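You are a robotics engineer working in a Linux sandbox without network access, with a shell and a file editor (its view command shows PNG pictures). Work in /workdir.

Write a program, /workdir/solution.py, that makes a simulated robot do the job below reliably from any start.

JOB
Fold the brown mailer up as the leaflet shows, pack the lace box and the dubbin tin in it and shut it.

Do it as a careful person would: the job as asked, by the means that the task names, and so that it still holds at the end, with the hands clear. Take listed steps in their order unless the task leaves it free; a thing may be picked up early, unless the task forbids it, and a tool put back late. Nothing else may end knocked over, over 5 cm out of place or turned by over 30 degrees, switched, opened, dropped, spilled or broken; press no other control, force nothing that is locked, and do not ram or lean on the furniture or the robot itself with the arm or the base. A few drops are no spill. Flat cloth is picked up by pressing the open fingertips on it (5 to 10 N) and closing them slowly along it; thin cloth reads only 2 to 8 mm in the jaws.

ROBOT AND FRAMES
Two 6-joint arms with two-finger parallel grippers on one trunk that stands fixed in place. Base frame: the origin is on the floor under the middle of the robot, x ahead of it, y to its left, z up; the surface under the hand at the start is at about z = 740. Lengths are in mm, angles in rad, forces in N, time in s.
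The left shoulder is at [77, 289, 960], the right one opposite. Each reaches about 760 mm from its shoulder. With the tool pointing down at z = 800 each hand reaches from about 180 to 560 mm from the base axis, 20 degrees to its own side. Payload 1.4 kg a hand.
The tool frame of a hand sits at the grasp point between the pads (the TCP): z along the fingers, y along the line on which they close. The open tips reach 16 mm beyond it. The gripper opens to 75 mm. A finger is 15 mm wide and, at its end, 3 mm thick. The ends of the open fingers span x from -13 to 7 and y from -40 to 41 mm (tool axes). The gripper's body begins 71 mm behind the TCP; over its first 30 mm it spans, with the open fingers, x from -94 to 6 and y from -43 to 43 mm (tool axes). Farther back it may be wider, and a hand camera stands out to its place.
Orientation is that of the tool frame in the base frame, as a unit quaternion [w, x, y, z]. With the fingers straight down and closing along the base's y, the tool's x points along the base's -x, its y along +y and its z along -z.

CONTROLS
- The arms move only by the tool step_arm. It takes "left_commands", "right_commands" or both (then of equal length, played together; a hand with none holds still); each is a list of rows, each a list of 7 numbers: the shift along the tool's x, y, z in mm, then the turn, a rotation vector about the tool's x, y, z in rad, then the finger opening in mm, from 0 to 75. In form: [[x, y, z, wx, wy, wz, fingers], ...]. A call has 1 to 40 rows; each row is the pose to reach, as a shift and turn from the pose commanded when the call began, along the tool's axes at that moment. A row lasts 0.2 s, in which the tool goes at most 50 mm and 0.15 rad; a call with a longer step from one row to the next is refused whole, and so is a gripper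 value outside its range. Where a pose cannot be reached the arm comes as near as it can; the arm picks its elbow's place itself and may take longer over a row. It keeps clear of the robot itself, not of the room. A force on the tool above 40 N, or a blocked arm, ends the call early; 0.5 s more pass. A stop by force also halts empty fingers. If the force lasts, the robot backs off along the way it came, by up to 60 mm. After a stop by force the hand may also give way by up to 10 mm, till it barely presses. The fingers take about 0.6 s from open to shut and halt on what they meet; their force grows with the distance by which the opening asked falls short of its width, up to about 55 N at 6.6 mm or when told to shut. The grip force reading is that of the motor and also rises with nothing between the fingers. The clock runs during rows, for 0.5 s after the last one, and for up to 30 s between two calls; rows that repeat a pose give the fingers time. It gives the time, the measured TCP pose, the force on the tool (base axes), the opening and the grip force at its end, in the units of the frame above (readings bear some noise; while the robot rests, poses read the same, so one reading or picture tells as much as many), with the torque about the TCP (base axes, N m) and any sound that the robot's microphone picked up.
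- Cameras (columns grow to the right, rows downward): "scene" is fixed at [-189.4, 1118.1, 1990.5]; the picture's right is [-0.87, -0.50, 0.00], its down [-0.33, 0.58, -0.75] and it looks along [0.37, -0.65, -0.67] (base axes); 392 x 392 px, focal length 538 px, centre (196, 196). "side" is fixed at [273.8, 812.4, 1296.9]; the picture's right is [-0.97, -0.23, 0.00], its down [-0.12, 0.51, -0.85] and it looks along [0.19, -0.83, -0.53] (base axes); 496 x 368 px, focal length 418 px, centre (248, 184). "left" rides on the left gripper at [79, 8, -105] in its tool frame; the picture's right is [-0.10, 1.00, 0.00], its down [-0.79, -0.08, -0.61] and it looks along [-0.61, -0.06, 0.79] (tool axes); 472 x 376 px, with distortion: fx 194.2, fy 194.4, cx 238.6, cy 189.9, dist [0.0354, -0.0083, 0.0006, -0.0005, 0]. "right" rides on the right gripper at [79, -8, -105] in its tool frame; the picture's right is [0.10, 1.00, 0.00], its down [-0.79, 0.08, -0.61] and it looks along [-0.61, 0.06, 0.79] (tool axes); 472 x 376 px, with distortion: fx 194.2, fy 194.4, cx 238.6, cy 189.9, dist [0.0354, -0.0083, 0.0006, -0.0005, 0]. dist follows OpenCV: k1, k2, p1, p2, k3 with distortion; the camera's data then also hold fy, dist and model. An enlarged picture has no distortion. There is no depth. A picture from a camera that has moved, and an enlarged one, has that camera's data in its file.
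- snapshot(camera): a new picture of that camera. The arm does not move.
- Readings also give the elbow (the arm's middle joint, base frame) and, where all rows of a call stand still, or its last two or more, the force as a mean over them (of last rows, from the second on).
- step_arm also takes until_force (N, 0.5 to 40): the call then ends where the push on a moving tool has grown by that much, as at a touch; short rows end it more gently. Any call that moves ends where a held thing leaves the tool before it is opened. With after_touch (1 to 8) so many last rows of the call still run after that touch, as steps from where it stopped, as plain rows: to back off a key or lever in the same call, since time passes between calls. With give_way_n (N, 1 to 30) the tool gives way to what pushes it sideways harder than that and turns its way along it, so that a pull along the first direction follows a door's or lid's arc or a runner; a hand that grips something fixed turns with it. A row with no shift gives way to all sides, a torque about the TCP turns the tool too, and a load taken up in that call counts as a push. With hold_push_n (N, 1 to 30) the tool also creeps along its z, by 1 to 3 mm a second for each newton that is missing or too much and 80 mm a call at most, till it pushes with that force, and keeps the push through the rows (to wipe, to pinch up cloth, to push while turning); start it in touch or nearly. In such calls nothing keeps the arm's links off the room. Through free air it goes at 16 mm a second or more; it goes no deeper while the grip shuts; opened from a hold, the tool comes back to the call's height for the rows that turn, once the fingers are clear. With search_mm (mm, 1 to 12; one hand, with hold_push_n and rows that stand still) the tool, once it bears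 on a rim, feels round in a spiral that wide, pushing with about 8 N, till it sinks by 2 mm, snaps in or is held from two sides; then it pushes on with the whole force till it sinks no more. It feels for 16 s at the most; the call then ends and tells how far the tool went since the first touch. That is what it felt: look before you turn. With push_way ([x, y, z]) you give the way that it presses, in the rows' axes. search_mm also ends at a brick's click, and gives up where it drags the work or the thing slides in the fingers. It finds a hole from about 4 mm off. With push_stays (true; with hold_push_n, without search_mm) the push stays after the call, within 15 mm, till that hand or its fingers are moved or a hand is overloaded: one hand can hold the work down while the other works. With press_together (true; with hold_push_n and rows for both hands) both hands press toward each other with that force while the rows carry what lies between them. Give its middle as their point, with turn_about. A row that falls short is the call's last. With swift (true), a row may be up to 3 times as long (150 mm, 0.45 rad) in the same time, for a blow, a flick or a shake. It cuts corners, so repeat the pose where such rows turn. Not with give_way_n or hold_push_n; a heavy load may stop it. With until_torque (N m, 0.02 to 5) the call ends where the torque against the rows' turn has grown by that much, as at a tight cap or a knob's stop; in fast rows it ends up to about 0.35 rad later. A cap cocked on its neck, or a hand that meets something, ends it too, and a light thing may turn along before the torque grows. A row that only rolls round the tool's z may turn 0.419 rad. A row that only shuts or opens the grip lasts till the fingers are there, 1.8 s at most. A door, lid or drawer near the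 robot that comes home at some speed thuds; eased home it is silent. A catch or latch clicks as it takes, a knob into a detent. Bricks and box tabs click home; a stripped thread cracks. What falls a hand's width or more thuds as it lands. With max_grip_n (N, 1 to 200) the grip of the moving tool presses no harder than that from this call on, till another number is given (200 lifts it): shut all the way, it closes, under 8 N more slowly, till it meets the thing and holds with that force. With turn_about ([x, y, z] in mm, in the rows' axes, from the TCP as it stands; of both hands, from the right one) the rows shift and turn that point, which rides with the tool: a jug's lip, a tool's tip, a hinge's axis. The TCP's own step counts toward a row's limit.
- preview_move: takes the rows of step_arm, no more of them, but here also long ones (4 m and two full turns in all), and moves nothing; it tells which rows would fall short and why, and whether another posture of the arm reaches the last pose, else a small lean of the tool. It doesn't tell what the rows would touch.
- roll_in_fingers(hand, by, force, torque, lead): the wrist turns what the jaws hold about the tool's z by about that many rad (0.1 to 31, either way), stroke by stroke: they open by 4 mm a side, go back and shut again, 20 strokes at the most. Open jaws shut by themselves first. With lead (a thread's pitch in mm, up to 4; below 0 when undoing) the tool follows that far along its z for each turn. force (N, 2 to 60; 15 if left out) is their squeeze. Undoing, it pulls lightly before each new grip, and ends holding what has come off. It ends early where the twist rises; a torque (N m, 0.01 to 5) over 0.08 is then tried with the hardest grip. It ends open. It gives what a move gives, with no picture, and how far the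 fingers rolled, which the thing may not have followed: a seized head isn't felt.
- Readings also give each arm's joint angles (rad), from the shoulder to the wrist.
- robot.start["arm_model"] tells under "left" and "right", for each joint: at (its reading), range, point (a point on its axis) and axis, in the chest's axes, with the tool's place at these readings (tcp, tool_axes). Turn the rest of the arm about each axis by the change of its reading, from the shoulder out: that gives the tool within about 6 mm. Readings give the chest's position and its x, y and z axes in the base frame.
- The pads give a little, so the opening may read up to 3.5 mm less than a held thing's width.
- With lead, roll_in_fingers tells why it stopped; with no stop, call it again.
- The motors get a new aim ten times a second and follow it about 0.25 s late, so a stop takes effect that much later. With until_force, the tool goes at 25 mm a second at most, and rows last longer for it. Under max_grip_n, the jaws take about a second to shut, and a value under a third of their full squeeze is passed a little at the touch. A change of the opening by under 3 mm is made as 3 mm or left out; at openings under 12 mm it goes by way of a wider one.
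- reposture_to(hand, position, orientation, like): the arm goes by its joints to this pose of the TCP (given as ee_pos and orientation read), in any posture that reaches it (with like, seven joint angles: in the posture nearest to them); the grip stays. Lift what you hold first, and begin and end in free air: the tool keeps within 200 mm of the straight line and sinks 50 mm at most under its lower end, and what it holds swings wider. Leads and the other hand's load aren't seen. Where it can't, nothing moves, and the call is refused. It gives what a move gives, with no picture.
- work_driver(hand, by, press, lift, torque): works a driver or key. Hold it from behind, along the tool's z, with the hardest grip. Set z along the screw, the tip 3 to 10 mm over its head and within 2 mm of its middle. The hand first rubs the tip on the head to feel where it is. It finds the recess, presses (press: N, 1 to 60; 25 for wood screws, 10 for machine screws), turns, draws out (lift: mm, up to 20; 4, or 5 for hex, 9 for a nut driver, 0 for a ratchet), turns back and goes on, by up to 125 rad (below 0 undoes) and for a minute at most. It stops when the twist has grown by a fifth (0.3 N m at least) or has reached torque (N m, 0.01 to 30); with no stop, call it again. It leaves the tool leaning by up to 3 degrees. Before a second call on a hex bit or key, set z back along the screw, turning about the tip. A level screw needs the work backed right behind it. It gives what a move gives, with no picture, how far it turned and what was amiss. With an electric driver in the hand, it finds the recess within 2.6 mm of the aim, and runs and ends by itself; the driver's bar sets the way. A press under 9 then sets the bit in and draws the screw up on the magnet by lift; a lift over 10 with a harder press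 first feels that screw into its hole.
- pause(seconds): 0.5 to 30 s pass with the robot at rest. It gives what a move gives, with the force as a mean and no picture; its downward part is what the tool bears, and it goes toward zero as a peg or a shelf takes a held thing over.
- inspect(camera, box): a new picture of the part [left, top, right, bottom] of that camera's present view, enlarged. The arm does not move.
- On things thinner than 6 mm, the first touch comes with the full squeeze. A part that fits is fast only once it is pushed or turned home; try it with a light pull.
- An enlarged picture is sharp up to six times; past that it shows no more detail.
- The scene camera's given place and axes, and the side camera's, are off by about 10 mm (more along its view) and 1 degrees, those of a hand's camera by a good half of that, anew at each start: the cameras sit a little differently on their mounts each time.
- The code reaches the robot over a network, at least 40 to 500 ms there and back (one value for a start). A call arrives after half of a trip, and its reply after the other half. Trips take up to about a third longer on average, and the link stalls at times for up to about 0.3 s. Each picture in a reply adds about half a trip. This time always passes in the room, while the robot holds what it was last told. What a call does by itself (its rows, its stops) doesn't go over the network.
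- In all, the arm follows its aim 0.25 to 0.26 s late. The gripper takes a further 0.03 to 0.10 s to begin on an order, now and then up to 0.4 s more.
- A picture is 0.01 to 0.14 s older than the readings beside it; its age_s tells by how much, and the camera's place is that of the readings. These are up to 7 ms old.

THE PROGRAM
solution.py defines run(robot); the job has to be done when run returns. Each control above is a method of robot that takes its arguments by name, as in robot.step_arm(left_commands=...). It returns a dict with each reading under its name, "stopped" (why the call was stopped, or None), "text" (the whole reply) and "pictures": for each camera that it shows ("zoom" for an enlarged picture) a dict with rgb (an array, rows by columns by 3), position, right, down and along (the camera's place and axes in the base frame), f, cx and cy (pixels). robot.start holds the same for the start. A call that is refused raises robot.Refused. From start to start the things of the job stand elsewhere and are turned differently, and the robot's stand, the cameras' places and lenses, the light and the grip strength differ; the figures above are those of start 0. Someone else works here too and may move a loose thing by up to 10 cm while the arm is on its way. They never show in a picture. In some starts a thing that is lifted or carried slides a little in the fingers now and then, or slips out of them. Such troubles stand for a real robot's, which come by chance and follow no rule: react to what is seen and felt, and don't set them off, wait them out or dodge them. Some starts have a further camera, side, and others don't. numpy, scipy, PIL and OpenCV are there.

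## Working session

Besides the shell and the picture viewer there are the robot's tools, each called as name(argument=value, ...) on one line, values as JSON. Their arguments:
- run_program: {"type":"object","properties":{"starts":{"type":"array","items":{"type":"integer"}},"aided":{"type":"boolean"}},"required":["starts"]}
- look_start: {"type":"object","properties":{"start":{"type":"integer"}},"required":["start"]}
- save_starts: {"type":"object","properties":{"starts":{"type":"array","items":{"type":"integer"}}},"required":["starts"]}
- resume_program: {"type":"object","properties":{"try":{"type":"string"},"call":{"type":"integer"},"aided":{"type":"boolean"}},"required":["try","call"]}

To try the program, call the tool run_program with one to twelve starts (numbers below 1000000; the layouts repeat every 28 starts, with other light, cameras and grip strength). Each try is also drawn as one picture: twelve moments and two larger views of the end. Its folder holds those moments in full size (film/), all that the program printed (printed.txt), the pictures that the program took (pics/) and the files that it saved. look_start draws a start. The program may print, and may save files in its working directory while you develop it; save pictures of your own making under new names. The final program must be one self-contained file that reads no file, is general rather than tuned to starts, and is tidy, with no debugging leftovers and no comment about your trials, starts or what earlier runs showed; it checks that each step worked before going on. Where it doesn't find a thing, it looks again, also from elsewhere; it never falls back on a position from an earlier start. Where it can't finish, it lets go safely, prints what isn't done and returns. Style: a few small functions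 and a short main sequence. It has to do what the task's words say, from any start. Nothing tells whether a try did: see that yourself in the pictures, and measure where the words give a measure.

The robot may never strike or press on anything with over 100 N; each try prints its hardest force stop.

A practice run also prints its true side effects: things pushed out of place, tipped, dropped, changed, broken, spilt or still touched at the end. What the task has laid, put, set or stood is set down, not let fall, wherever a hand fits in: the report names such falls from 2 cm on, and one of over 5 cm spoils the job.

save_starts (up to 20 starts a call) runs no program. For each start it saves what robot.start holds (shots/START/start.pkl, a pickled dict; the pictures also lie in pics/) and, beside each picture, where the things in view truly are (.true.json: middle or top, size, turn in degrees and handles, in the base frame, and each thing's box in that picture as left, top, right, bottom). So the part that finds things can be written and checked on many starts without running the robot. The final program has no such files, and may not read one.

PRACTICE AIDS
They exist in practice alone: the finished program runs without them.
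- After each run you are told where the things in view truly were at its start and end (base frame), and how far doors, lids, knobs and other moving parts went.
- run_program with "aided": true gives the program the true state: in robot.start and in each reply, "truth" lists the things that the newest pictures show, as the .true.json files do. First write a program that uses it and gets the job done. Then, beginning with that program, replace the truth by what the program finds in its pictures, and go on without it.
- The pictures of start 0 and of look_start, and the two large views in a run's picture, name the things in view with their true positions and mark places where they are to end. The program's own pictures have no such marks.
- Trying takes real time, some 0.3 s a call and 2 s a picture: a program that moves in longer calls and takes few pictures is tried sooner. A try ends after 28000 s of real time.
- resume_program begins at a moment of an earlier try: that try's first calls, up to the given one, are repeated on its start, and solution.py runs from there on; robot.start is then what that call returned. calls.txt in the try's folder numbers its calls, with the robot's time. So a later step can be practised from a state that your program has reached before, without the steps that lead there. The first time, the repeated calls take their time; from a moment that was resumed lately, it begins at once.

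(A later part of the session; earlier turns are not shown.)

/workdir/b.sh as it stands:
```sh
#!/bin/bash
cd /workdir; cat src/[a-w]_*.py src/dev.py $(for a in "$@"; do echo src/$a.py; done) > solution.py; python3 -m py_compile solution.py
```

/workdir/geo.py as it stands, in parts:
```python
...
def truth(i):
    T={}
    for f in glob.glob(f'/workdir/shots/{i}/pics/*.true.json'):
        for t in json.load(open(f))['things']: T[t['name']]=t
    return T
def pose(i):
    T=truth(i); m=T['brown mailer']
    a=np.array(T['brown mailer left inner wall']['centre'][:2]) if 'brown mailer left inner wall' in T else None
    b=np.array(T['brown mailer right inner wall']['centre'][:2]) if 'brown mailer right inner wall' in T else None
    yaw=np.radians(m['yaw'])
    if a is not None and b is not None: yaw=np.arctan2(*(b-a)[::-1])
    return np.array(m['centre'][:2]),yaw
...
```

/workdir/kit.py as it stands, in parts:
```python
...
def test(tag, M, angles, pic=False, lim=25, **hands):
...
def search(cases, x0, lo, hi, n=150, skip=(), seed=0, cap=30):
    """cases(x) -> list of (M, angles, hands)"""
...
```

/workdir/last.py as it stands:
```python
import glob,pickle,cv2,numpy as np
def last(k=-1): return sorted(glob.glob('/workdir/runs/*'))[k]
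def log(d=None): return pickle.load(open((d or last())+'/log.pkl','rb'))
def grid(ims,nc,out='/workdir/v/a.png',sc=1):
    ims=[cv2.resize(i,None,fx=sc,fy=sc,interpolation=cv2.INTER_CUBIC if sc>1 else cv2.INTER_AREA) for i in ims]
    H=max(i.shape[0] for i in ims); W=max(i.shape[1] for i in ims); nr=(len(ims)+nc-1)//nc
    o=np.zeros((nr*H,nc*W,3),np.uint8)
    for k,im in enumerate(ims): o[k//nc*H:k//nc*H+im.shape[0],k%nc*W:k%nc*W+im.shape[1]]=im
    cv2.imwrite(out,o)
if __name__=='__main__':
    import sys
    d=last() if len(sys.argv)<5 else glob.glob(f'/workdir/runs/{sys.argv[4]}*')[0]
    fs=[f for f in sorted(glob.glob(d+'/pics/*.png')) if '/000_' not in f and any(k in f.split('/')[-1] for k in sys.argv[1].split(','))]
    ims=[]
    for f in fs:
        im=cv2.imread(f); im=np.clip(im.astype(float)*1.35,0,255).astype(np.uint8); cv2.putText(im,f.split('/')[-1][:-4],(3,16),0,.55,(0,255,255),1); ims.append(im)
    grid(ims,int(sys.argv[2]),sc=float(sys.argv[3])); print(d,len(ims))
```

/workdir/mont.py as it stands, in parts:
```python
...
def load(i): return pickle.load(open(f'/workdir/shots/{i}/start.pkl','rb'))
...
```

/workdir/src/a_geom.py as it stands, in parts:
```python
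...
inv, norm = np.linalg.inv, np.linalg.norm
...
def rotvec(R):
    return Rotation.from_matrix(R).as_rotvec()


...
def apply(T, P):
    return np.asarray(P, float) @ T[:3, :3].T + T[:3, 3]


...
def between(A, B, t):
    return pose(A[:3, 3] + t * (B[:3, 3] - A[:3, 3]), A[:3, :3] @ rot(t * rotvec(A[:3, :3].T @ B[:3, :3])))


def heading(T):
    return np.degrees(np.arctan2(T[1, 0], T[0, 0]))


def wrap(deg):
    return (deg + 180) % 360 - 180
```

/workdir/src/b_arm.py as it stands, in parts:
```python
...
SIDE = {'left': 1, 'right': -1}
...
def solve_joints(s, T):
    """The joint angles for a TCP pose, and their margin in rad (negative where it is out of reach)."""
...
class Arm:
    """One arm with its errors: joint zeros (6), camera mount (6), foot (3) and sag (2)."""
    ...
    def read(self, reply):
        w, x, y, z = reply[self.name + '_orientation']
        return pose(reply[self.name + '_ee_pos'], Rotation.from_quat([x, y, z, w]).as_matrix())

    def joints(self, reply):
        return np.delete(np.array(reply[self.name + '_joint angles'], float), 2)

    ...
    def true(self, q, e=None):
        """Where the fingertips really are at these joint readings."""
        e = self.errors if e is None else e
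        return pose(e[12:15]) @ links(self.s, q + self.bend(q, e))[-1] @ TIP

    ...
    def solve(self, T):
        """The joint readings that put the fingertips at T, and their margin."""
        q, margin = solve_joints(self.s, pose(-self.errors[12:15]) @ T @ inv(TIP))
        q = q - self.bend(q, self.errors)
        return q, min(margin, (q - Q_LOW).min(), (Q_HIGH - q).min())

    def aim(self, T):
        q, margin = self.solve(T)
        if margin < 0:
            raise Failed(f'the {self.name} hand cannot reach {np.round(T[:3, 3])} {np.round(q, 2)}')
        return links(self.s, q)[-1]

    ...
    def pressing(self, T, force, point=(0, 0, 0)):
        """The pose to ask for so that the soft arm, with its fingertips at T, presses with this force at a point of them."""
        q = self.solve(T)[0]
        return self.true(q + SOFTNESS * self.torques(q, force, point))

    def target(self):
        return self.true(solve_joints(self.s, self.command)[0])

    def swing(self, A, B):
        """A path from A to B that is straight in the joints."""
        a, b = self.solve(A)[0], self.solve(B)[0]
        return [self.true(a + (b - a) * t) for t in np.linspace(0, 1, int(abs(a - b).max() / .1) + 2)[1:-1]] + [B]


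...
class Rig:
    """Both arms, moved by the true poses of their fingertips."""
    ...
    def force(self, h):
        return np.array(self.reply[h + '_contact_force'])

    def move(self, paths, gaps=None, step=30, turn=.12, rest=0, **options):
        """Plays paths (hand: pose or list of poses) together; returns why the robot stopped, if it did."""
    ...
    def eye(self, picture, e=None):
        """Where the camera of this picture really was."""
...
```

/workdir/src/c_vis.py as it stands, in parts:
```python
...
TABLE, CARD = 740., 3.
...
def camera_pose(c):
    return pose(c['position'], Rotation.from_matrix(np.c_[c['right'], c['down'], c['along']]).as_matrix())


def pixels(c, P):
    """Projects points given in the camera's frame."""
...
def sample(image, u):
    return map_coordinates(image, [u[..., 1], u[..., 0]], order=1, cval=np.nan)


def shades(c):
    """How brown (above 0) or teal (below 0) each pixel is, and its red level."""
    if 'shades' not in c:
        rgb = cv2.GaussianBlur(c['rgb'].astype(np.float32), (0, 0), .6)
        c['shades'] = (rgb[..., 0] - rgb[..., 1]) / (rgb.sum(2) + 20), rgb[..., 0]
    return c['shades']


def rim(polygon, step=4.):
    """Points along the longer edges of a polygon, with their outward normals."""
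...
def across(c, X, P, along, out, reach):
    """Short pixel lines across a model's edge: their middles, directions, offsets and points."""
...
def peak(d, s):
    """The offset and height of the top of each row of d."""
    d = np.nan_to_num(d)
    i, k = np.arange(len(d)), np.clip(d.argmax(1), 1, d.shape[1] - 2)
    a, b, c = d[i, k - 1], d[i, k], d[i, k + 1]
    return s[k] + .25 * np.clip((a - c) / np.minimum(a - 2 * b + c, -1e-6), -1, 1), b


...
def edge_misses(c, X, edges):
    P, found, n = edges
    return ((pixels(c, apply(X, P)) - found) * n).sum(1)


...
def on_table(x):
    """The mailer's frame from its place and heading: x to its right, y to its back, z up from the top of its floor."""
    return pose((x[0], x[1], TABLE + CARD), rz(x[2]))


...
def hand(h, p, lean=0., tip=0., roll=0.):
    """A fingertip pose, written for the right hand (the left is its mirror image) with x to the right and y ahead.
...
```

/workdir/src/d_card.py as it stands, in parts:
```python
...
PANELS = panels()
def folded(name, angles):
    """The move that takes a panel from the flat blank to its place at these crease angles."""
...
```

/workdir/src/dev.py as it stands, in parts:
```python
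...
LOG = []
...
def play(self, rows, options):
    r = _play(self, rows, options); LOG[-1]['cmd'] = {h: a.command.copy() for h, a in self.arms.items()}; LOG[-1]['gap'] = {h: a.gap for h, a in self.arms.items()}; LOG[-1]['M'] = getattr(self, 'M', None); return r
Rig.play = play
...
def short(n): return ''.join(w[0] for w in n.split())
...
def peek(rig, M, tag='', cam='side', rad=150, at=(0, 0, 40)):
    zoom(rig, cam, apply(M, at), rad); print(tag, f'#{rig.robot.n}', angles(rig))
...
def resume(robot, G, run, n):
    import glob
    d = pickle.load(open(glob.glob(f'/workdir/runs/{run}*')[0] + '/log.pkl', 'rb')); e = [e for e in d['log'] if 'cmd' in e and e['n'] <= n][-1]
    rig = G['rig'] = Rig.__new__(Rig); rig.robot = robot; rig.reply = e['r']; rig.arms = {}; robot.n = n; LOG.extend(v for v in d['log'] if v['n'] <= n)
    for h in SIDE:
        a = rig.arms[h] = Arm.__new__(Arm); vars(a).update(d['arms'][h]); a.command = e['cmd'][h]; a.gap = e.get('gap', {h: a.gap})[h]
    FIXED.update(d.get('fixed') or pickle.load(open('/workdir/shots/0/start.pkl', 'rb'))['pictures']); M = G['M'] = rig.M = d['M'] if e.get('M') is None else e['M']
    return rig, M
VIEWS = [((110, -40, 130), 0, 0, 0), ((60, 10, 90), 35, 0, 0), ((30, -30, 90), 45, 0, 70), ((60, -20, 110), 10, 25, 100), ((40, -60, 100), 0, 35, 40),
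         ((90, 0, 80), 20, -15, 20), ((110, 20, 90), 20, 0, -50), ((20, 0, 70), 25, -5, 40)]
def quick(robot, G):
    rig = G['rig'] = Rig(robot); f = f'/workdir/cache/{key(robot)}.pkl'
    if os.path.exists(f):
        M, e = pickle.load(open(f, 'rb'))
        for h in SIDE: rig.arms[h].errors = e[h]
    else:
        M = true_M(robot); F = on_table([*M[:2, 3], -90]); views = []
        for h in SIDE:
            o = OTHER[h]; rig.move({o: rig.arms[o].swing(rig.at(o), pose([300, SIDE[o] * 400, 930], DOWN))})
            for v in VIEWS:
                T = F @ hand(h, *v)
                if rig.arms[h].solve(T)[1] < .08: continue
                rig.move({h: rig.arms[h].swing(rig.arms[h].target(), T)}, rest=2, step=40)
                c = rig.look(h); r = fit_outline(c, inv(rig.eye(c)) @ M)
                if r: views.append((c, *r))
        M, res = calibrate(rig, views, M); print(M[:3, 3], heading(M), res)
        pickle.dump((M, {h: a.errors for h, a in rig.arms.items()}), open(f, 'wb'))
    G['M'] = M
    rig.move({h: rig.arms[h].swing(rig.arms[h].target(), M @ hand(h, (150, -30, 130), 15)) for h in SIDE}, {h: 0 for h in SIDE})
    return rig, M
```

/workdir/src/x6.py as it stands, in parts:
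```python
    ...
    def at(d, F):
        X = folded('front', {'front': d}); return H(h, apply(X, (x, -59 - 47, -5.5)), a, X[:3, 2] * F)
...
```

View /workdir/start0/pics/000_side.png

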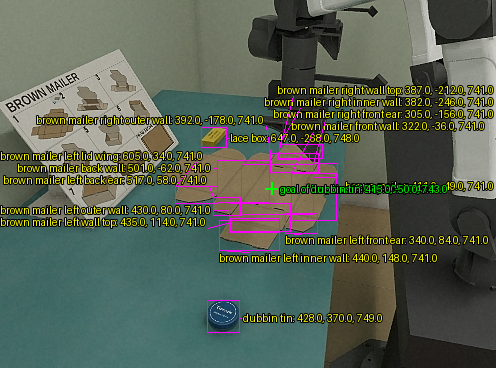

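View /workdir/start0/pics/000_scene.png

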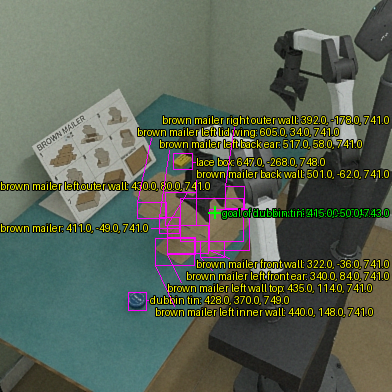

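```bash
cd /workdir && cat > t3.py <<'EOF'
from kit import *
from last import grid
import geo
rows=[]
for i in range(28):
    s=pickle.load(open(f'shots/{i}/start.pkl','rb')); c=s['pictures']['scene']
    X,Y=np.meshgrid(np.arange(900,60,-4.),np.arange(700,-620,-4.),indexing='ij')
    u=pixels(c,apply(inv(camera_pose(c)),np.stack([X,Y,0*X+740],-1))).astype(np.float32)
    im=cv2.remap(c['rgb'].copy(),u[...,0],u[...,1],cv2.INTER_LINEAR).astype(float)
    teal=(im[...,0]-im[...,1])/(im.sum(2)+20)<-.07
    edge=np.percentile([X[np.nonzero(teal[:,j])[0].max(),0] for j in range(teal.shape[1]) if teal[:,j].sum()>20],15)
    white=cv2.morphologyEx(((im.min(2)>110)&(np.ptp(im,axis=2)<40)&(X>560)&(abs(Y)<450)).astype(np.uint8),cv2.MORPH_OPEN,np.ones((3,3)))
    n,lab,st,ce=cv2.connectedComponentsWithStats(white); k=1+st[1:,4].argmax() if n>1 else 0
    m=lab==k; j=X[m].argmin()
    T=geo.truth(i); p,yaw=geo.pose(i)
    print(i,'edge',edge,'leaf',X[m].min(),Y[m][j],Y[m&(X<X[m].min()+40)].min(),Y[m&(X<X[m].min()+40)].max(),'M',p,round(np.degrees(yaw)),'lace',T.get('lace box',{}).get('centre',[0,0])[:2],T.get('lace box',{}).get('yaw'),'tin',T.get('dubbin tin',{}).get('centre',[0,0])[:2],'side' in s['pictures'])
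EOF
python3 t3.py
```

```text
0 edge 264.0 leaf 744.0 -172.0 -224.0 220.0 M [411. -49.] -98 lace [647.0, -268.0] -96.0 tin [428.0, 370.0] True
1 edge 192.0 leaf 660.0 376.0 44.0 376.0 M [370. 117.] -55 lace [363.0, -327.0] -73.0 tin [442.0, 393.0] True
2 edge 284.0 leaf 812.0 188.0 -244.0 220.0 M [452.  69.] -95 lace [356.0, -232.0] -14.0 tin [345.0, 272.0] True
3 edge 228.0 leaf 572.0 -156.0 -168.0 -28.0 M [394. 240.] -163 lace [410.0, -202.0] -34.0 tin [405.0, 451.0] True
4 edge 180.0 leaf 672.0 312.0 32.0 336.0 M [352.  96.] -56 lace [472.0, -184.0] -105.0 tin [340.0, 409.0] True
5 edge 156.0 leaf 628.0 268.0 -24.0 272.0 M [285.  86.] -89 lace [510.0, -162.0] -46.0 tin [516.0, 395.0] True
6 edge 224.0 leaf 704.0 -136.0 -180.0 272.0 M [428. 200.] -63 lace [443.0, -226.0] -121.0 tin [463.0, 590.0] True
7 edge 188.0 leaf 672.0 208.0 -76.0 244.0 M [374. -22.] -121 lace [360.0, -422.0] -114.0 tin [326.0, 346.0] True
8 edge 156.0 leaf 656.0 260.0 -184.0 260.0 M [375. 101.] 8 lace [238.0, -240.0] -26.0 tin [268.0, 479.0] True
9 edge 228.0 leaf 728.0 292.0 -112.0 332.0 M [474.  91.] -168 lace [351.0, -239.0] 70.0 tin [528.0, 380.0] True
10 edge 156.0 leaf 676.0 40.0 -292.0 188.0 M [352.  -7.] -10 lace [373.0, -262.0] 90.0 tin [449.0, 437.0] True
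11 edge 268.0 leaf 748.0 284.0 -132.0 284.0 M [480.  35.] -123 lace [475.0, -301.0] -83.0 tin [478.0, 407.0] True
12 edge 112.0 leaf 712.0 92.0 -32.0 284.0 M [475. 191.] -5 lace [338.0, -212.0] 77.0 tin [279.0, 384.0] True
13 edge 276.0 leaf 776.0 -40.0 -132.0 344.0 M [391. 108.] -96 lace [450.0, -204.0] 176.0 tin [441.0, 453.0] True
14 edge 244.0 leaf 736.0 220.0 -204.0 224.0 M [357. 102.] -74 lace [367.0, -225.0] -137.0 tin [390.0, 407.0] True
15 edge 280.0 leaf 804.0 100.0 -44.0 272.0 M [521.  51.] 5 lace [547.0, -247.0] -143.0 tin [493.0, 399.0] True
16 edge 116.0 leaf 584.0 -24.0 -268.0 224.0 M [275. -59.] -64 lace [196.0, -397.0] 70.0 tin [419.0, 413.0] True
17 edge 248.0 leaf 732.0 -84.0 -344.0 176.0 M [472. -21.] -54 lace [424.0, -321.0] -128.0 tin [582.0, 330.0] True
18 edge 148.0 leaf 632.0 296.0 -40.0 296.0 M [281.  70.] -92 lace [435.0, -204.0] 51.0 tin [317.0, 392.0] True
19 edge 112.0 leaf 724.0 328.0 -24.0 328.0 M [376. 106.] -72 lace [405.0, -188.0] 175.0 tin [395.0, 449.0] True
20 edge 284.0 leaf 728.0 312.0 -48.0 372.0 M [396.  31.] -67 lace [379.0, -369.0] 46.0 tin [540.0, 377.0] True
21 edge 264.0 leaf 792.0 304.0 -152.0 304.0 M [450. 192.] -120 lace [620.0, -231.0] 42.0 tin [350.0, 535.0] True
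22 edge 180.0 leaf 680.0 76.0 -92.0 360.0 M [415.  87.] 64 lace [291.0, -228.0] -125.0 tin [401.0, 434.0] True
23 edge 276.0 leaf 776.0 364.0 72.0 368.0 M [452. 126.] -122 lace [492.0, -250.0] 163.0 tin [461.0, 512.0] True
24 edge 276.0 leaf 736.0 148.0 32.0 148.0 M [463.  93.] -37 lace [663.0, -252.0] -107.0 tin [417.0, 391.0] True
25 edge 208.0 leaf 724.0 124.0 -148.0 312.0 M [339. 119.] -92 lace [377.0, -214.0] 41.0 tin [567.0, 534.0] True
26 edge 220.0 leaf 708.0 -232.0 -296.0 148.0 M [381. 172.] -103 lace [343.0, -178.0] -90.0 tin [571.0, 560.0] True
27 edge 102.4 leaf 580.0 380.0 -44.0 384.0 M [283. 152.] -101 lace [264.0, -181.0] -121.0 tin [347.0, 457.0] True
```

```bash
cd /workdir && cat > t3.py <<'EOF'
from kit import *
from last import grid
ims=[]
for i in (16,27,5,18,3,12):
    s=pickle.load(open(f'shots/{i}/start.pkl','rb')); im=s['pictures']['side']['rgb'][...,::-1].copy(); c=s['pictures']['side']
    im=np.clip(im*1.3,0,255).astype(np.uint8)
    for x in (150,600,650):
        u=pixels(c,apply(inv(camera_pose(c)),[(x,y,740) for y in range(-400,401,100)])); cv2.polylines(im,[u.astype(np.int32)],False,(0,0,255),1)
    cv2.putText(im,str(i),(3,16),0,.55,(0,255,255),1); ims.append(im)
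grid(ims,3)
EOF
python3 t3.py
```

```text
(no output)
```

View /workdir/v/a.png

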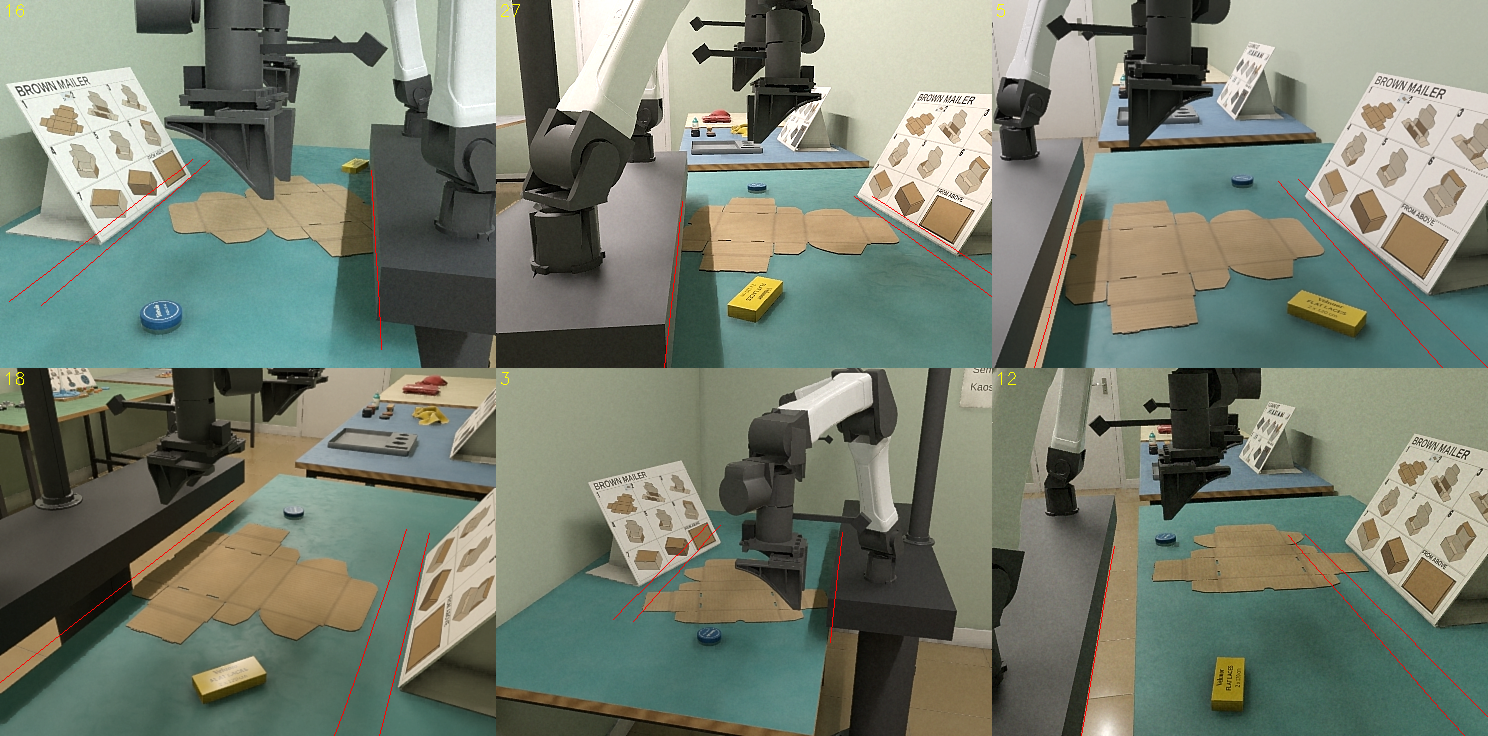

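```bash
cd /workdir
cat > t.py <<'EOF'
from kit import *
for m in ((312,50,-90),(345,50,-90),(312,30,-80),(345,30,-80)):
    M=on_table(m); print(m)
    c=(0,37.5,0)
    test(' pad',M,{},left=((141,192,0),(7,0,0),75,c),right=((25,185,0),(35,20,0),0))
    test(' pad45',M,{'left wing':45},left=((125,192,38),(7,0,0),75,c),right=((25,185,0),(35,20,0),0))
    R=((55,-25,0),(52,0,0),0)
    test(' under',M,{'left wing':24},left=((130,185,3),(50,0,0),0),right=R)
    for th,r,x in ((20,120,100),(45,110,70),(70,100,60),(90,80,50),(110,60,30),(130,55,25),(148,55,25)):
        A={'back':th,'lid':5,'left wing':55 if th<60 else 30}
        p=apply(folded('back',A),(x,59+r,-6))
        test(f' {th}',M,A,left=(p,(50,0,0),0),right=R,lim=15)
EOF
python3 t.py
```

```text
(312, 50, -90)
 pad l0.42 r0.94 rfinger-table=15 lfinger-table=23
 pad45 l0.32 r0.94 rfinger-table=15 lfinger-left wing=16
 under l0.59 r0.70 lfinger-left wing=2 rfinger-table=14 lfinger-table=17 rbody-table=21
 20 l0.66 r0.70 lfinger-left wing=12 rfinger-table=14 rbody-right back ear=14
 45 l0.67 r0.70 lfinger-lid=-1 lfinger-left wing=-1 rbody-right back ear=6 lbody-left wing=7 rfinger-table=14
 70 l0.67 r0.70 lfinger-left wing=-1 lfinger-lid=-1 rbody-right back ear=-1 rfinger-right back ear=2 lbody-left wing=2 lbody-lid=13
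 90 l0.68 r0.70 rfinger-right back ear=-1 lfinger-lid=-1 rbody-right back ear=0 lfinger-left wing=0 rfinger-back=1 rbody-right wing=1
 110 l0.69 r0.70 rbody-right wing=-1 rfinger-right back ear=-1 rbody-right back ear=-1 rfinger-back=-1 rfinger-right wing=-0 lfinger-lid=-0
 130 l0.70 r0.70 rbody-right wing=-1 rfinger-back=-1 rfinger-right back ear=-1 lcam-left wing=-1 rfinger-right wing=-1 rbody-right back ear=-1
 148 l0.70 r0.70 rbody-right back ear=-1 rfinger-right back ear=-1 rfinger-right wing=-1 rfinger-lid=-1 rfinger-back=-1 rbody-right wing=-1
(345, 50, -90)
 pad l-0.17[0.2 1.4 0.4 1.3 1.5 0.2] r0.73 rfinger-table=15 lfinger-table=23
 pad45 l-0.36[0.3 1.4 0.2 1.5 1.5 0.3] r0.73 lfinger-left wing=15 rfinger-table=15
 under l0.23 r0.75 lfinger-left wing=2 rfinger-table=14 lfinger-table=17 rbody-table=21
 20 l0.45 r0.75 lfinger-left wing=12 rfinger-table=14 rbody-right back ear=14
 45 l0.67 r0.75 lfinger-lid=-1 lfinger-left wing=-1 rbody-right back ear=6 lbody-left wing=7 rfinger-table=14
 70 l0.67 r0.75 lfinger-left wing=-1 lfinger-lid=-1 rbody-right back ear=-1 rfinger-right back ear=2 lbody-left wing=2 lbody-lid=13
 90 l0.68 r0.75 rfinger-right back ear=-1 lfinger-lid=-1 rbody-right back ear=0 lfinger-left wing=0 rfinger-back=1 rbody-right wing=1
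 110 l0.69 r0.75 rbody-right wing=-1 rfinger-right back ear=-1 rbody-right back ear=-1 rfinger-back=-1 rfinger-right wing=-0 lfinger-lid=-0
 130 l0.70 r0.75 rbody-right wing=-1 rfinger-back=-1 rfinger-right back ear=-1 lcam-left wing=-1 rfinger-right wing=-1 rbody-right back ear=-1
 148 l0.70 r0.75 rbody-right back ear=-1 rfinger-right back ear=-1 rfinger-right wing=-1 rfinger-lid=-1 rfinger-back=-1 rbody-right wing=-1
(312, 30, -80)
 pad l0.67 r0.75 rfinger-table=15 lfinger-table=23
 pad45 l0.55 r0.75 rfinger-table=15 lfinger-left wing=16
 under l0.67 r0.67 lfinger-left wing=2 rfinger-table=14 lfinger-table=17 rbody-table=21
 20 l0.68 r0.67 lfinger-left wing=12 rfinger-table=14 rbody-right back ear=14
 45 l0.70 r0.67 lfinger-lid=-1 lfinger-left wing=-1 rbody-right back ear=6 lbody-left wing=7 rfinger-table=14
 70 l0.72 r0.67 lfinger-left wing=-1 lfinger-lid=-1 rbody-right back ear=-1 rfinger-right back ear=2 lbody-left wing=2 lbody-lid=13
 90 l0.74 r0.67 rfinger-right back ear=-1 lfinger-lid=-1 rbody-right back ear=0 lfinger-left wing=0 rfinger-back=1 rbody-right wing=1
 110 l0.76 r0.67 rbody-right wing=-1 rfinger-right back ear=-1 rbody-right back ear=-1 rfinger-back=-1 rfinger-right wing=-0 lfinger-lid=-0
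 130 l0.69 r0.67 rbody-right wing=-1 rfinger-back=-1 rfinger-right back ear=-1 lcam-left wing=-1 rfinger-right wing=-1 rbody-right back ear=-1
 148 l0.64 r0.67 rbody-right back ear=-1 rfinger-right back ear=-1 rfinger-right wing=-1 rfinger-lid=-1 rfinger-back=-1 rbody-right wing=-1
(345, 30, -80)
 pad l0.40 r0.48 rfinger-table=15 lfinger-table=23
 pad45 l0.27 r0.48 rfinger-table=15 lfinger-left wing=16
 under l0.67 r0.66 lfinger-left wing=2 rfinger-table=14 lfinger-table=17 rbody-table=21
 20 l0.68 r0.66 lfinger-left wing=12 rfinger-table=14 rbody-right back ear=14
 45 l0.70 r0.66 lfinger-lid=-1 lfinger-left wing=-1 rbody-right back ear=6 lbody-left wing=7 rfinger-table=14
 70 l0.71 r0.66 lfinger-left wing=-1 lfinger-lid=-1 rbody-right back ear=-1 rfinger-right back ear=2 lbody-left wing=2 lbody-lid=13
 90 l0.73 r0.66 rfinger-right back ear=-1 lfinger-lid=-1 rbody-right back ear=0 lfinger-left wing=0 rfinger-back=1 rbody-right wing=1
 110 l0.76 r0.66 rbody-right wing=-1 rfinger-right back ear=-1 rbody-right back ear=-1 rfinger-back=-1 rfinger-right wing=-0 lfinger-lid=-0
 130 l0.78 r0.66 rbody-right wing=-1 rfinger-back=-1 rfinger-right back ear=-1 lcam-left wing=-1 rfinger-right wing=-1 rbody-right back ear=-1
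 148 l0.79 r0.66 rbody-right back ear=-1 rfinger-right back ear=-1 rfinger-right wing=-1 rfinger-lid=-1 rfinger-back=-1 rbody-right wing=-1
```

```bash
cd /workdir && cat > t.py <<'EOF'
from kit import *
def cases(x,lid):
    out=[]
    for m in ((312,30,-80),):
      M=on_table(m)
      for th,r,px in ((148,52,25),(120,55,30),(90,80,50)):
        A={'back':th,'lid':min(5,148+lid-th)}
        p=apply(folded('back',A),(px,59+r,-6))
        out.append((M,A,dict(left=(p,(50,x[5],x[6]),0),right=((x[0],x[1],0),x[2:5],0))))
    return out
for lid in (-15,-30):
  for seed in (0,1):
    search(lambda x:cases(x,lid),[20,-40,35,20,70,0,0],[0,-48,0,0,-30,-30,-50],[40,-20,55,45,140,20,60],n=120,skip=('lfinger-lid','lfinger-back','lfinger-left','rfinger-table'),seed=seed,cap=15)
EOF
time python3 t.py
```

```text
[ 30. -38.  55.  27. 102. -15.  19.] -0 rbody-tuck
[  2. -48.  38.  22.  65.   7. -39.] -1 rwrist-tuck
[  0. -42.   6.  45. 112. -23.  60.] 0 rbody-platform
[ 40. -32.  47.  19. 140.   1.  26.] -1 lbody-left wing
real	0m22.112s
user	0m21.352s
sys	0m0.166s
```

```bash
cd /workdir && cat > src/e_see.py <<'EOF'
# ---------------------------------------------------------------- seeing the part-folded mailer

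def counterclockwise(polygon):
    P = np.array(polygon, float)
    return P if cv2.contourArea(P.astype(np.float32), True) > 0 else P[::-1]


RIMS = {name: rim(counterclockwise(panel[3])) for name, panel in PANELS.items()}
CORNERS = {name: np.array([(x, y, z) for x, y in panel[3] for z in (0, -CARD)]) for name, panel in PANELS.items()}


def covered(c, X, angles):
    """The pixels that the mailer would cover, X being its frame as seen from the camera."""
    mask = np.zeros(c['rgb'].shape[:2], np.uint8)
    for name in PANELS:
        P = apply(X @ folded(name, angles), np.vstack([CORNERS[name], RIMS[name][0][::6]]))
        P = P[P[:, 2] > 15]
        if len(P) > 2:
            cv2.fillConvexPoly(mask, cv2.convexHull((pixels(c, P) * 8).astype(np.int32)), 1, shift=3)
    return mask


def silhouette(c, X, angles, reach):
    """For each panel, the rim points that stand against the table, and where the picture shows them."""
    mask, out = covered(c, X, angles), {}
    tint = cv2.GaussianBlur(c['rgb'][..., 0].astype(np.float32) - c['rgb'][..., 1], (0, 0), .7)
    for name, (P, N) in RIMS.items():
        Y, along = X @ folded(name, angles), np.cross([0, 0, 1], N)
        u, n, _, _ = across(c, Y, P, along, N, reach)
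        P = P - np.outer(((pixels(c, apply(Y, P - [0, 0, CARD])) - u) * n).sum(1) > 0, [0, 0, CARD])
        u, n, s, lines = across(c, Y, P, along, N, reach)
        hue, t = sample(shades(c)[0], lines), sample(tint, lines)
        offset, height = peak(np.where((hue[:, 4:-12] > .02) & (hue[:, 13:-3] < -.05), t[:, 7:-9] - t[:, 9:-7], 0), s)
        ok = (height > 4) & (apply(Y, P)[:, 2] > 40) & (sample(mask.astype(np.float32), u + 2.5 * n) < .5)
        if ok.any():
            out[name] = P[ok], (u + n * offset[:, None])[ok], n[ok]
    return out


def likeness(views, M, angles):
    """Card that the model covers, less table that it covers."""
    hues = [shades(c)[0][covered(c, inv(E) @ M, angles) > 0] for c, E in views]
    return sum((hue > .02).sum() - 2 * (hue < -.05).sum() for hue in hues)


def fit_mailer(views, M, angles, doubt, reaches=(16, 10, 6, 4, 3)):
    """Refines the mailer's place and the crease angles named in doubt (name: degrees) from views (picture, camera).
    Also gives the spread of the place, in mm at a corner of the floor."""
    angles, names = dict(angles), list(doubt)
    for name in [name for name in names if doubt[name] > 10] * 2:
        tries = angles.get(name, 0) + np.linspace(-1, 1, 21) * 2 * doubt[name]
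        angles[name] = max(tries, key=lambda a: likeness(views, M, {**angles, name: a}) - abs(a - tries[10]))
    x0 = np.r_[M[:2, 3], heading(M), [angles.get(name, 0) for name in names]]
    x, spread = x0, np.r_[10, 10, 5, [doubt[name] for name in names]]

    def misses(x, edges):
        now = {**angles, **dict(zip(names, x[3:]))}
        return np.concatenate([(x - x0) / spread] + [edge_misses(c, inv(E) @ on_table(x) @ folded(name, now), e)
                                                     for (c, E), own in zip(views, edges) for name, e in own.items()])

    for reach in reaches:
        edges = [silhouette(c, inv(E) @ on_table(x), {**angles, **dict(zip(names, x[3:]))}, reach) for c, E in views]
        fit = least_squares(misses, x, args=(edges,), loss='cauchy', f_scale=max(1, reach / 4), ftol=1e-3)
        x = fit.x
    variance = np.diag(np.linalg.pinv(fit.jac.T @ fit.jac)) * 9
    return on_table(x), {**angles, **dict(zip(names, x[3:]))}, np.sqrt(variance[:3] @ [1, 1, 4])


EOF
cat > src/f_bench.py <<'EOF'
# ---------------------------------------------------------------- working on the mailer

class Bench(Rig):
    """The arms and the mailer. Places are given in the mailer's frame, with x toward the moving hand's own side."""

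    def __init__(self, robot):
        super().__init__(robot)
        self.M, self.angles = None, {}

    def spot(self, h, p, tilt, force=(0, 0, 0), pad=0.):
        """The pose that puts the fingertips, or the pad this far to one side of their middle, at p, pressing with this force."""
        point = np.array([0, pad * SIDE[h], 0])
        T = self.M @ hand(h, p, *tilt) @ pose(-point)
        return self.arms[h].pressing(T, self.M[:3, :3] @ (np.array(force) * [-SIDE[h], 1, 1]), point)

    def where(self, h, pad=0.):
        return apply(inv(self.M) @ self.at(h), (0, pad * SIDE[h], 0)) * [-SIDE[h], 1, 1]

    def push(self, h):
        """The force with which the hand pushes."""
        return self.force(h) @ self.M[:3, :3] * [SIDE[h], -1, -1]

    def travel(self, poses, gaps=None):
        """Swings the hands through free air."""
        self.move({h: self.arms[h].swing(self.arms[h].target(), T) for h, T in poses.items()}, gaps, step=45, turn=.14)

    def rise(self, heights):
        self.move({h: pose((0, 0, up)) @ self.at(h) for h, up in heights.items()}, step=15)

    def hold(self, h, p, tilt, newtons=26, gap=0, height=50):
        """Comes down on the card and pins it to the table."""
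        self.travel({h: self.spot(h, (*p, height), tilt)}, {h: gap})
        self.move({h: [self.spot(h, (*p, 12), tilt), self.spot(h, (*p, .5), tilt, (0, 0, -1))]}, step=15, rest=1)
        self.move({h: self.spot(h, (*p, .5), tilt, (0, 0, -newtons))}, step=4, rest=1)

    def measure(self, hands, doubt=None):
        """Updates the mailer's place and the doubted crease angles from the hands' cameras."""
        pictures = [self.look(h) for h in hands]
        self.M, self.angles, spread = fit_mailer([(c, self.eye(c)) for c in pictures], self.M, self.angles, doubt or {})
        return spread


def drag(bench, h, goal, p, tilt):
    """Slides the mailer to a new place under the open fingertips."""
    start, turn = bench.M, abs(wrap(heading(goal) - heading(bench.M)))
    bench.hold(h, p, tilt, 14, 75)
    path = []
    for t in np.linspace(0, 1, int(max(norm(goal[:3, 3] - start[:3, 3]) / 12, turn / 4)) + 2)[1:]:
        bench.M = between(start, goal, t)
        path.append(bench.spot(h, (*p, .5), tilt, (0, 0, -14)))
    bench.move({h: path + [bench.spot(h, (*p, .5), tilt, (0, 0, -n)) for n in (11, 8, 5, 3, 1)] + [bench.spot(h, (*p, 60), tilt)]}, step=15)


EOF
python3 - <<'EOF'
s=open('/workdir/src/dev.py').read()
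s=s.replace("rig = G['rig'] = Rig(robot)","rig = G['rig'] = Bench(robot)").replace("Rig.__new__(Rig)","Bench.__new__(Bench)")
s=s.replace("LOG[-1]['M'] = getattr(self, 'M', None); return r","LOG[-1]['M'] = getattr(self, 'M', None); LOG[-1]['angles'] = dict(self.angles); return r")
s=s.replace("    return rig, M\nVIEWS","    rig.angles = dict(e.get('angles', {}))\n    return rig, M\nVIEWS")
s=s.replace("    G['M'] = M\n","    G['M'] = rig.M = M\n")
s+='''
_look = Rig.look
def look(self, cam):
    c = _look(self, cam); LOG[-1].update(pic={k: v for k, v in c.items() if k != 'shades'}, eye=self.eye(c), M=self.M, angles=dict(self.angles)); return c
Rig.look = look
def rep(rig, tag, h, pad=0, look=True):
    if look: rig.look(h)
    print(tag, f'#{rig.robot.n}', rig.where(h, pad), 'F', rig.push(h), angles(rig) if look else '')
def seen(rig, hands, doubt=None):
    t = time.process_time(); s = rig.measure(hands, doubt)
    print(f'  seen #{rig.robot.n}', rig.M[:2, 3], f'{heading(rig.M):.1f} s={s:.1f}', {short(k): round(v) for k, v in rig.angles.items()}, f'{time.process_time()-t:.1f}s', '| true', angles(rig))
'''
open('/workdir/src/dev.py','w').write(s)
EOF
cat > src/x7.py <<'EOF'
def main(robot, G):
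    b, M = quick(robot, G); L, R = 'left', 'right'
    seen(b, (L, R))
    b.travel({L: b.spot(L, (230, -30, 130), (15,))})
    goal = on_table((312, 30, -80))
    drag(b, R, goal, (0, 20), (0, 0, 30))
    b.travel({R: b.spot(R, (150, -30, 130), (15,)), L: b.spot(L, (150, -30, 130), (15,))})
    seen(b, (L, R))
    # front wall pad lift
    b.hold(R, (-10, 30), (35, -26, 37))
    h, x, y0, W, pad = L, 55, -59, 62.7, -37.5
    a = (-3, 8, 90)
    b.travel({h: b.spot(h, (x, y0 - W + 8, 50), a, pad=pad)}, {h: 75})
    b.move({h: [b.spot(h, (x, y0 - W + 8, 10), a, pad=pad)]})
    b.move({h: b.spot(h, (x, y0 - W + 8, -1), a, (0, 0, -2), pad=pad)}, step=4, rest=1); rep(b, 'top', h, pad, False)
    z0 = b.where(h, pad)[2] - 3
    b.move({h: [b.spot(h, (x, y0 - W + 8, 10), a, pad=pad), b.spot(h, (x, y0 - W - 8, 10), a, pad=pad), b.spot(h, (x, y0 - W - 6, z0), a, (0, 0, -2), pad=pad)]}, step=5, rest=1); rep(b, 'down', h, pad, False)
    F = 18
    b.move({h: [b.spot(h, (x, y0 - W, z0), a, (0, 4, -1), pad), b.spot(h, (x, y0 - W, z0), a, (0, F, -2), pad)]}, step=3, rest=1); rep(b, 'push', h, pad)
    def arc(d):
        s, c = np.sin(np.radians(d)), np.cos(np.radians(d)); T = 4 * min(1, d / 20)
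        return b.spot(h, (x, y0 - W * c, z0 + W * s), (-3, 8 + max(0, d - 15) * .45, 90), (0, F * c + T * s, T * c - F * s), pad)
    lo = 0
    for top in (15, 25, 35, 45, 52):
        b.move({h: [arc(d) for d in np.linspace(lo, top, 4)[1:]]}, step=1.5); rep(b, f'arc{top}', h, pad); lo = top
    p = b.where(h, pad)
    b.move({h: [b.spot(h, (x, p[1] - 10, p[2]), (-3, 15, 90), pad=pad), b.spot(h, (x, p[1] - 10, 90), (-3, 8, 90), pad=pad)]}); rep(b, 'off', h, pad)
    b.rise({R: 50})
    b.travel({R: b.spot(R, (150, -30, 130), (15,)), L: b.spot(L, (150, -30, 130), (15,))})
    seen(b, (L, R), {'front': 15})
    # wing
    b.hold(R, (25, 185), (35, 20, 0))
    y, x0, W, pad, a = 192, 87.3, 53.7, 37.5, (8, 0, 0)
    b.travel({h: b.spot(h, (x0 + W + 6, y, 50), a, pad=pad)}, {h: 75})
    b.move({h: b.spot(h, (x0 + W + 6, y, 8), a, pad=pad)})
    b.move({h: b.spot(h, (x0 + W + 6, y, -3), a, (0, 0, -1), pad)}, step=4, rest=1); rep(b, 'down', h, pad, False)
    z0 = b.where(h, pad)[2]; F = 14
    b.move({h: [b.spot(h, (x0 + W, y, z0), a, (-4, 0, -1), pad), b.spot(h, (x0 + W, y, z0), a, (-F, 0, -2), pad)]}, step=3, rest=1); rep(b, 'push', h, pad)
    def arc(d):
        s, c = np.sin(np.radians(d)), np.cos(np.radians(d)); T = 2.5 * min(1, d / 20)
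        return b.spot(h, (x0 + W * c, y, z0 + W * s), (8 + max(0, d - 15) * .45, 0, 0), (-F * c - T * s, 0, T * c - F * s), pad)
    lo = 0
    for top in (20, 35, 45, 55):
        b.move({h: [arc(d) for d in np.linspace(lo, top, 4)[1:]]}, step=1.5); rep(b, f'arc{top}', h, pad); lo = top
    p = b.where(h, pad)
    b.move({h: [b.spot(h, (p[0] + 15, y, p[2]), (20, 0, 0), pad=pad), b.spot(h, (p[0] + 20, y, 90), (20, 0, 0), pad=pad)]}); rep(b, 'off', h, pad)
    b.rise({R: 50}); seen(b, (L, R), {'front': 5, 'left wing': 15}); peek(b, b.M, rad=250, at=(0, 60, 30))
EOF
./b.sh x7
```

```text
(no output)
```

run_program(starts=[0], aided=true)

```text
start 0: the program ran to its end; ended at 71 s after 39 calls; force stops 0; side effects: mailer lid is still touched; picture: runs/023_start0/film.png
truly, at the start (base frame, mm): brown mailer middle [411.0, -49.0, 741.0], turned -98.0 degrees; lace box middle [647.0, -268.0, 748.0], turned -96.0 degrees; brown mailer inside top [415.0, -50.0, 743.0], turned -98.0 degrees; dubbin tin middle [428.0, 370.0, 749.0], turned 167.0 degrees; brown mailer left front ear middle [340.0, 84.0, 741.0], turned to -0.0 degrees (shut 90.0, open 0.0); brown mailer left wall top middle [435.0, 114.0, 741.0], turned to 0.0 degrees (shut 90.0, open 0.0); brown mailer left outer wall middle [430.0, 80.0, 741.0], turned to -0.0 degrees (shut 90.0, open 0.0); brown mailer left inner wall middle [440.0, 148.0, 741.0], turned to 0.0 degrees (shut 90.0, open 0.0); brown mailer front wall middle [322.0, -36.0, 741.0], turned to 0.0 degrees (shut 90.0, open 0.0); brown mailer left back ear middle [517.0, 58.0, 741.0], turned to 0.0 degrees (shut 90.0, open 0.0); brown mailer back wall middle [501.0, -62.0, 741.0], turned to -0.0 degrees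 (shut 90.0, open 0.0); brown mailer right front ear middle [305.0, -156.0, 741.0], turned to -0.0 degrees (shut 90.0, open 0.0); brown mailer right inner wall middle [382.0, -246.0, 741.0], turned to 0.0 degrees (shut 90.0, open 0.0); brown mailer left lid wing middle [605.0, 34.0, 741.0], turned to 0.0 degrees (shut 90.0, open 0.0); brown mailer right outer wall middle [392.0, -178.0, 741.0], turned to -0.0 degrees (shut 90.0, open 0.0); brown mailer right wall top middle [387.0, -212.0, 741.0], turned to 0.0 degrees (shut 90.0, open 0.0)
truly, at the end (base frame, mm): brown mailer middle [335.0, 9.0, 742.0], turned -93.0 degrees; lace box middle [647.0, -268.0, 748.0], turned -96.0 degrees; brown mailer inside top [339.0, 9.0, 743.0], turned -93.0 degrees; dubbin tin middle [428.0, 370.0, 749.0], turned 167.0 degrees; brown mailer lid middle [515.0, 0.0, 741.0], turned to 0.0 degrees (shut 90.0, open 0.0); brown mailer right lid wing middle [510.0, -110.0, 742.0], turned to 0.1 degrees (shut 90.0, open 0.0); brown mailer tuck flap middle [600.0, -4.0, 741.0], turned to 0.0 degrees (shut 90.0, open 0.0); brown mailer back wall middle [426.0, 5.0, 741.0], turned to -0.0 degrees (shut 90.0, open 0.0); brown mailer right back ear middle [418.0, -116.0, 742.0], turned to 0.0 degrees (shut 90.0, open 0.0); brown mailer left lid wing middle [521.0, 111.0, 741.0], turned to 0.0 degrees (shut 90.0, open 0.0); brown mailer left wall top middle [343.0, 174.0, 742.0], turned to -0.0 degrees (shut 90.0, open 0.0); brown mailer left outer wall middle [342.0, 139.0, 742.0], turned to 0.0 degrees (shut 90.0, open 0.0); brown mailer left inner wall middle [345.0, 208.0, 742.0], turned to -0.0 degrees (shut 90.0, open 0.0); brown mailer left front ear middle [252.0, 135.0, 742.0],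 turned to 0.2 degrees (shut 90.0, open 0.0); brown mailer left back ear middle [430.0, 126.0, 742.0], turned to 0.1 degrees (shut 90.0, open 0.0); brown mailer right outer wall middle [329.0, -121.0, 742.0], turned to 0.0 degrees (shut 90.0, open 0.0)
truly, parts that move: brown mailer left front ear turns from 90 (shut) to 0 (open) degrees: -0 at the start, -0 to 0.2 on the way, 0.2 at the end; brown mailer left wall top turns from 90 (shut) to 0 (open) degrees: 0 at the start, 0 to 0 on the way, -0 at the end; brown mailer left outer wall turns from 90 (shut) to 0 (open) degrees: -0 at the start, -0 to -0 on the way, 0 at the end; brown mailer left inner wall turns from 90 (shut) to 0 (open) degrees: 0 at the start, 0 to 0 on the way, -0 at the end; brown mailer front wall turns from 90 (shut) to 0 (open) degrees: 0 at the start, -3.9 to 0.1 on the way, -0 at the end; brown mailer left back ear turns from 90 (shut) to 0 (open) degrees: 0 at the start, 0 to 0.1 on the way, 0.1 at the end; brown mailer back wall turns from 90 (shut) to 0 (open) degrees: -0 at the start, -0 to 0.5 on the way, -0 at the end; brown mailer right front ear turns from 90 (shut) to 0 (open) degrees: -0 at the start, -0 to -0 on the way, 0 at the end
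  seen #3 [410.6 -39.7] -97.3 s=0.6 {} 0.4s | true M[411.0, -49.0, 741.0],-98.0,t0 
  seen #11 [332.4  16.9] -91.8 s=0.9 {} 0.4s | true M[335.0, 9.0, 742.0],-93.0,t0 
top #17 [  54.3 -115.6    0.1] F [ 1.2  1.4 -6.6] 
  # 18 left hand out of reach, approached as far as the arm can: row 8 (row 8: the arm would meet the robot's body; short by 5.0 mm and 0.0 rad)
down #18 [  54.9 -127.6    9.5] F [ 0.6 -0.3 -1.2] 
push #20 [ 38.4 -74.8  14.6] F [ 0.4 -0.4  0.2] M[334.0, 10.0, 741.0],-93.0,t0 
arc15 #22 [ 37.5 -72.7  29.7] F [ 0.1  0.1 -0.4] M[334.0, 10.0, 741.0],-93.0,t0 
arc25 #24 [ 40.2 -70.8  42. ] F [ 0.3 -1.  -0. ] M[334.0, 10.0, 741.0],-93.0,t0 
arc35 #26 [ 41.6 -71.6  51.3] F [ 0.2 -1.  -0.2] M[334.0, 10.0, 741.0],-93.0,t0 
arc45 #28 [ 43.  -73.1  58.1] F [-0.6  0.7 -0.5] M[334.0, 10.0, 741.0],-93.0,t0 
arc52 #30 [ 45.3 -73.   62.5] F [-0.7 -0.9  0.5] M[334.0, 10.0, 741.0],-93.0,t0 
off #32 [ 56.1 -82.5 100.7] F [-0.6 -0.2 -0. ] M[334.0, 10.0, 741.0],-93.0,t0 
  seen #36 [332.6  16.5] -91.9 s=0.9 {'f': -1} 0.6s | true M[334.0, 8.0, 742.0],-93.0,t0 
 {h: 75})
    ~~~~~~~~^^^^^^^^^^^^^^^^^^^^^^^^^^^^^^^^^^^^^^^^^^^^^^^^^^^^^^^^^^
  File "solution.py", line 527, in travel
    self.move({h: self.arms[h].swing(self.arms[h].target(), T) for h, T in poses.items()}, gaps, step=45, turn=.14)
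    ~~~~~~~~~^^^^^^^^^^^^^^^^^^^^^^^^^^^^^^^^^^^^^^^^^^^^^^^^^^^^^^^^^^^^^^^^^^^^^^^^^^^^^^^^^^^^^^^^^^^^^^^^^^^^^^
  File "solution.py", line 213, in move
    rows[h] = [arm.aim(T) for T in path] or [arm.command]
               ~~~~~~~^^^
  File "solution.py", line 161, in aim
    raise Failed(f'the {self.name} hand cannot reach {np.round(T[:3, 3])} {np.round(q, 2)}')
<run_path>.Failed: the left hand cannot reach [513. 122. 825.] [0.3 1.2 0.5 1.4 1.4 0.3]
```

```bash
cd /workdir && cat > t.py <<'EOF'
from kit import *
from last import log
d=log()
arms={}
for h in SIDE:
    a=arms[h]=Arm.__new__(Arm); vars(a).update(d['arms'][h])
for e in d['log']:
    if e['name']=='step_arm' and 4<=e['n']<=9:
        a=arms['right']; T=a.true(a.joints(e['r'])); C=a.true(solve_joints(-1,e['cmd']['right'])[0])
        print(e['n'],T[:3,3],round(heading(T),1),T[:3,2]*57.3,'cmd',C[:3,3],round(heading(C),1),e['r']['right_contact_force'],e['r']['right_wrist_torque'])
EOF
python3 t.py; cat > src/x8.py <<'EOF'
def main(robot, G):
    b, M = quick(robot, G); h = 'left'
    b.travel({'right': b.spot('right', (300, -30, 130), (15,))})
    arm = b.arms[h]; import re
    for y, z in ((70, 0), (200, 0), (70, 50)):
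      for a in ((0, 0, 90), (0, 10, 90), (0, 20, 90), (0, 33, 90), (30, 12, 90), (50, 0, 0), (30, 0, 0), (0, 0, 0), (0, 0, 45), (40, 20, 70), (30, 30, 0)):
        xs = np.arange(400, 160, -7); rows = []; P = []
        for x in xs:
            T = on_table((x, y, -90)) @ hand(h, (0, 0, z), *a)
            if arm.solve(T)[1] < 0: break
            D = inv(arm.command) @ arm.aim(T); rows.append(np.r_[D[:3, 3], rotvec(D[:3, :3]), 75].tolist()); P.append(T)
        if not rows: continue
        r = robot.robot.preview_move(left_commands=rows)
        m = re.search(r'row (\d+)', r['text'])
        print(y, z, a, len(rows), (xs[int(m.group(1)) - 1], r['text'][-150:].replace('\n', ' ') if a == (0, 0, 90) else 'body' in r['text']) if m else f'ok to {xs[len(rows)-1]}')
EOF
./b.sh x8
```

```text
4 [ 362.5 -188.4  872.5] 173.0 [  1.7  14.2 -55.5] cmd [ 362.3 -185.9  873. ] 172.7 [0.9, 0.3, 0.1] [-0.03, 0.05, 0.01]
5 [431.  -41.1 793.6] -157.5 [ -0.1   0.5 -57.3] cmd [430.7 -42.  792.9] -157.3 [-2.6, -2.5, 0.1] [0.01, -0.01, -0.02]
6 [430.8 -41.3 744.2] -157.5 [ -0.3   0.4 -57.3] cmd [430.8 -42.  742.5] -157.3 [-0.1, 0.3, 4.0] [-0.14, -0.07, -0.02]
7 [431.1 -41.8 742.4] -157.7 [ -0.1   0.3 -57.3] cmd [432.7 -41.8 729.7] -157.3 [1.6, 0.5, 18.8] [-0.17, -0.04, 0.05]
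8 [333.   30.9 799.5] -139.6 [  0.5  -0.4 -57.3] cmd [331.9  33.7 802.9] -140.0 [-0.2, -0.4, -0.5] [0.04, -0.01, 0.02]
9 [ 309.2 -123.4  871.6] -169.7 [ -2.6  14.2 -55.5] cmd [ 308.8 -122.8  872.9] -170.0 [0.7, 0.9, 0.4] [-0.02, -0.04, 0.01]
```

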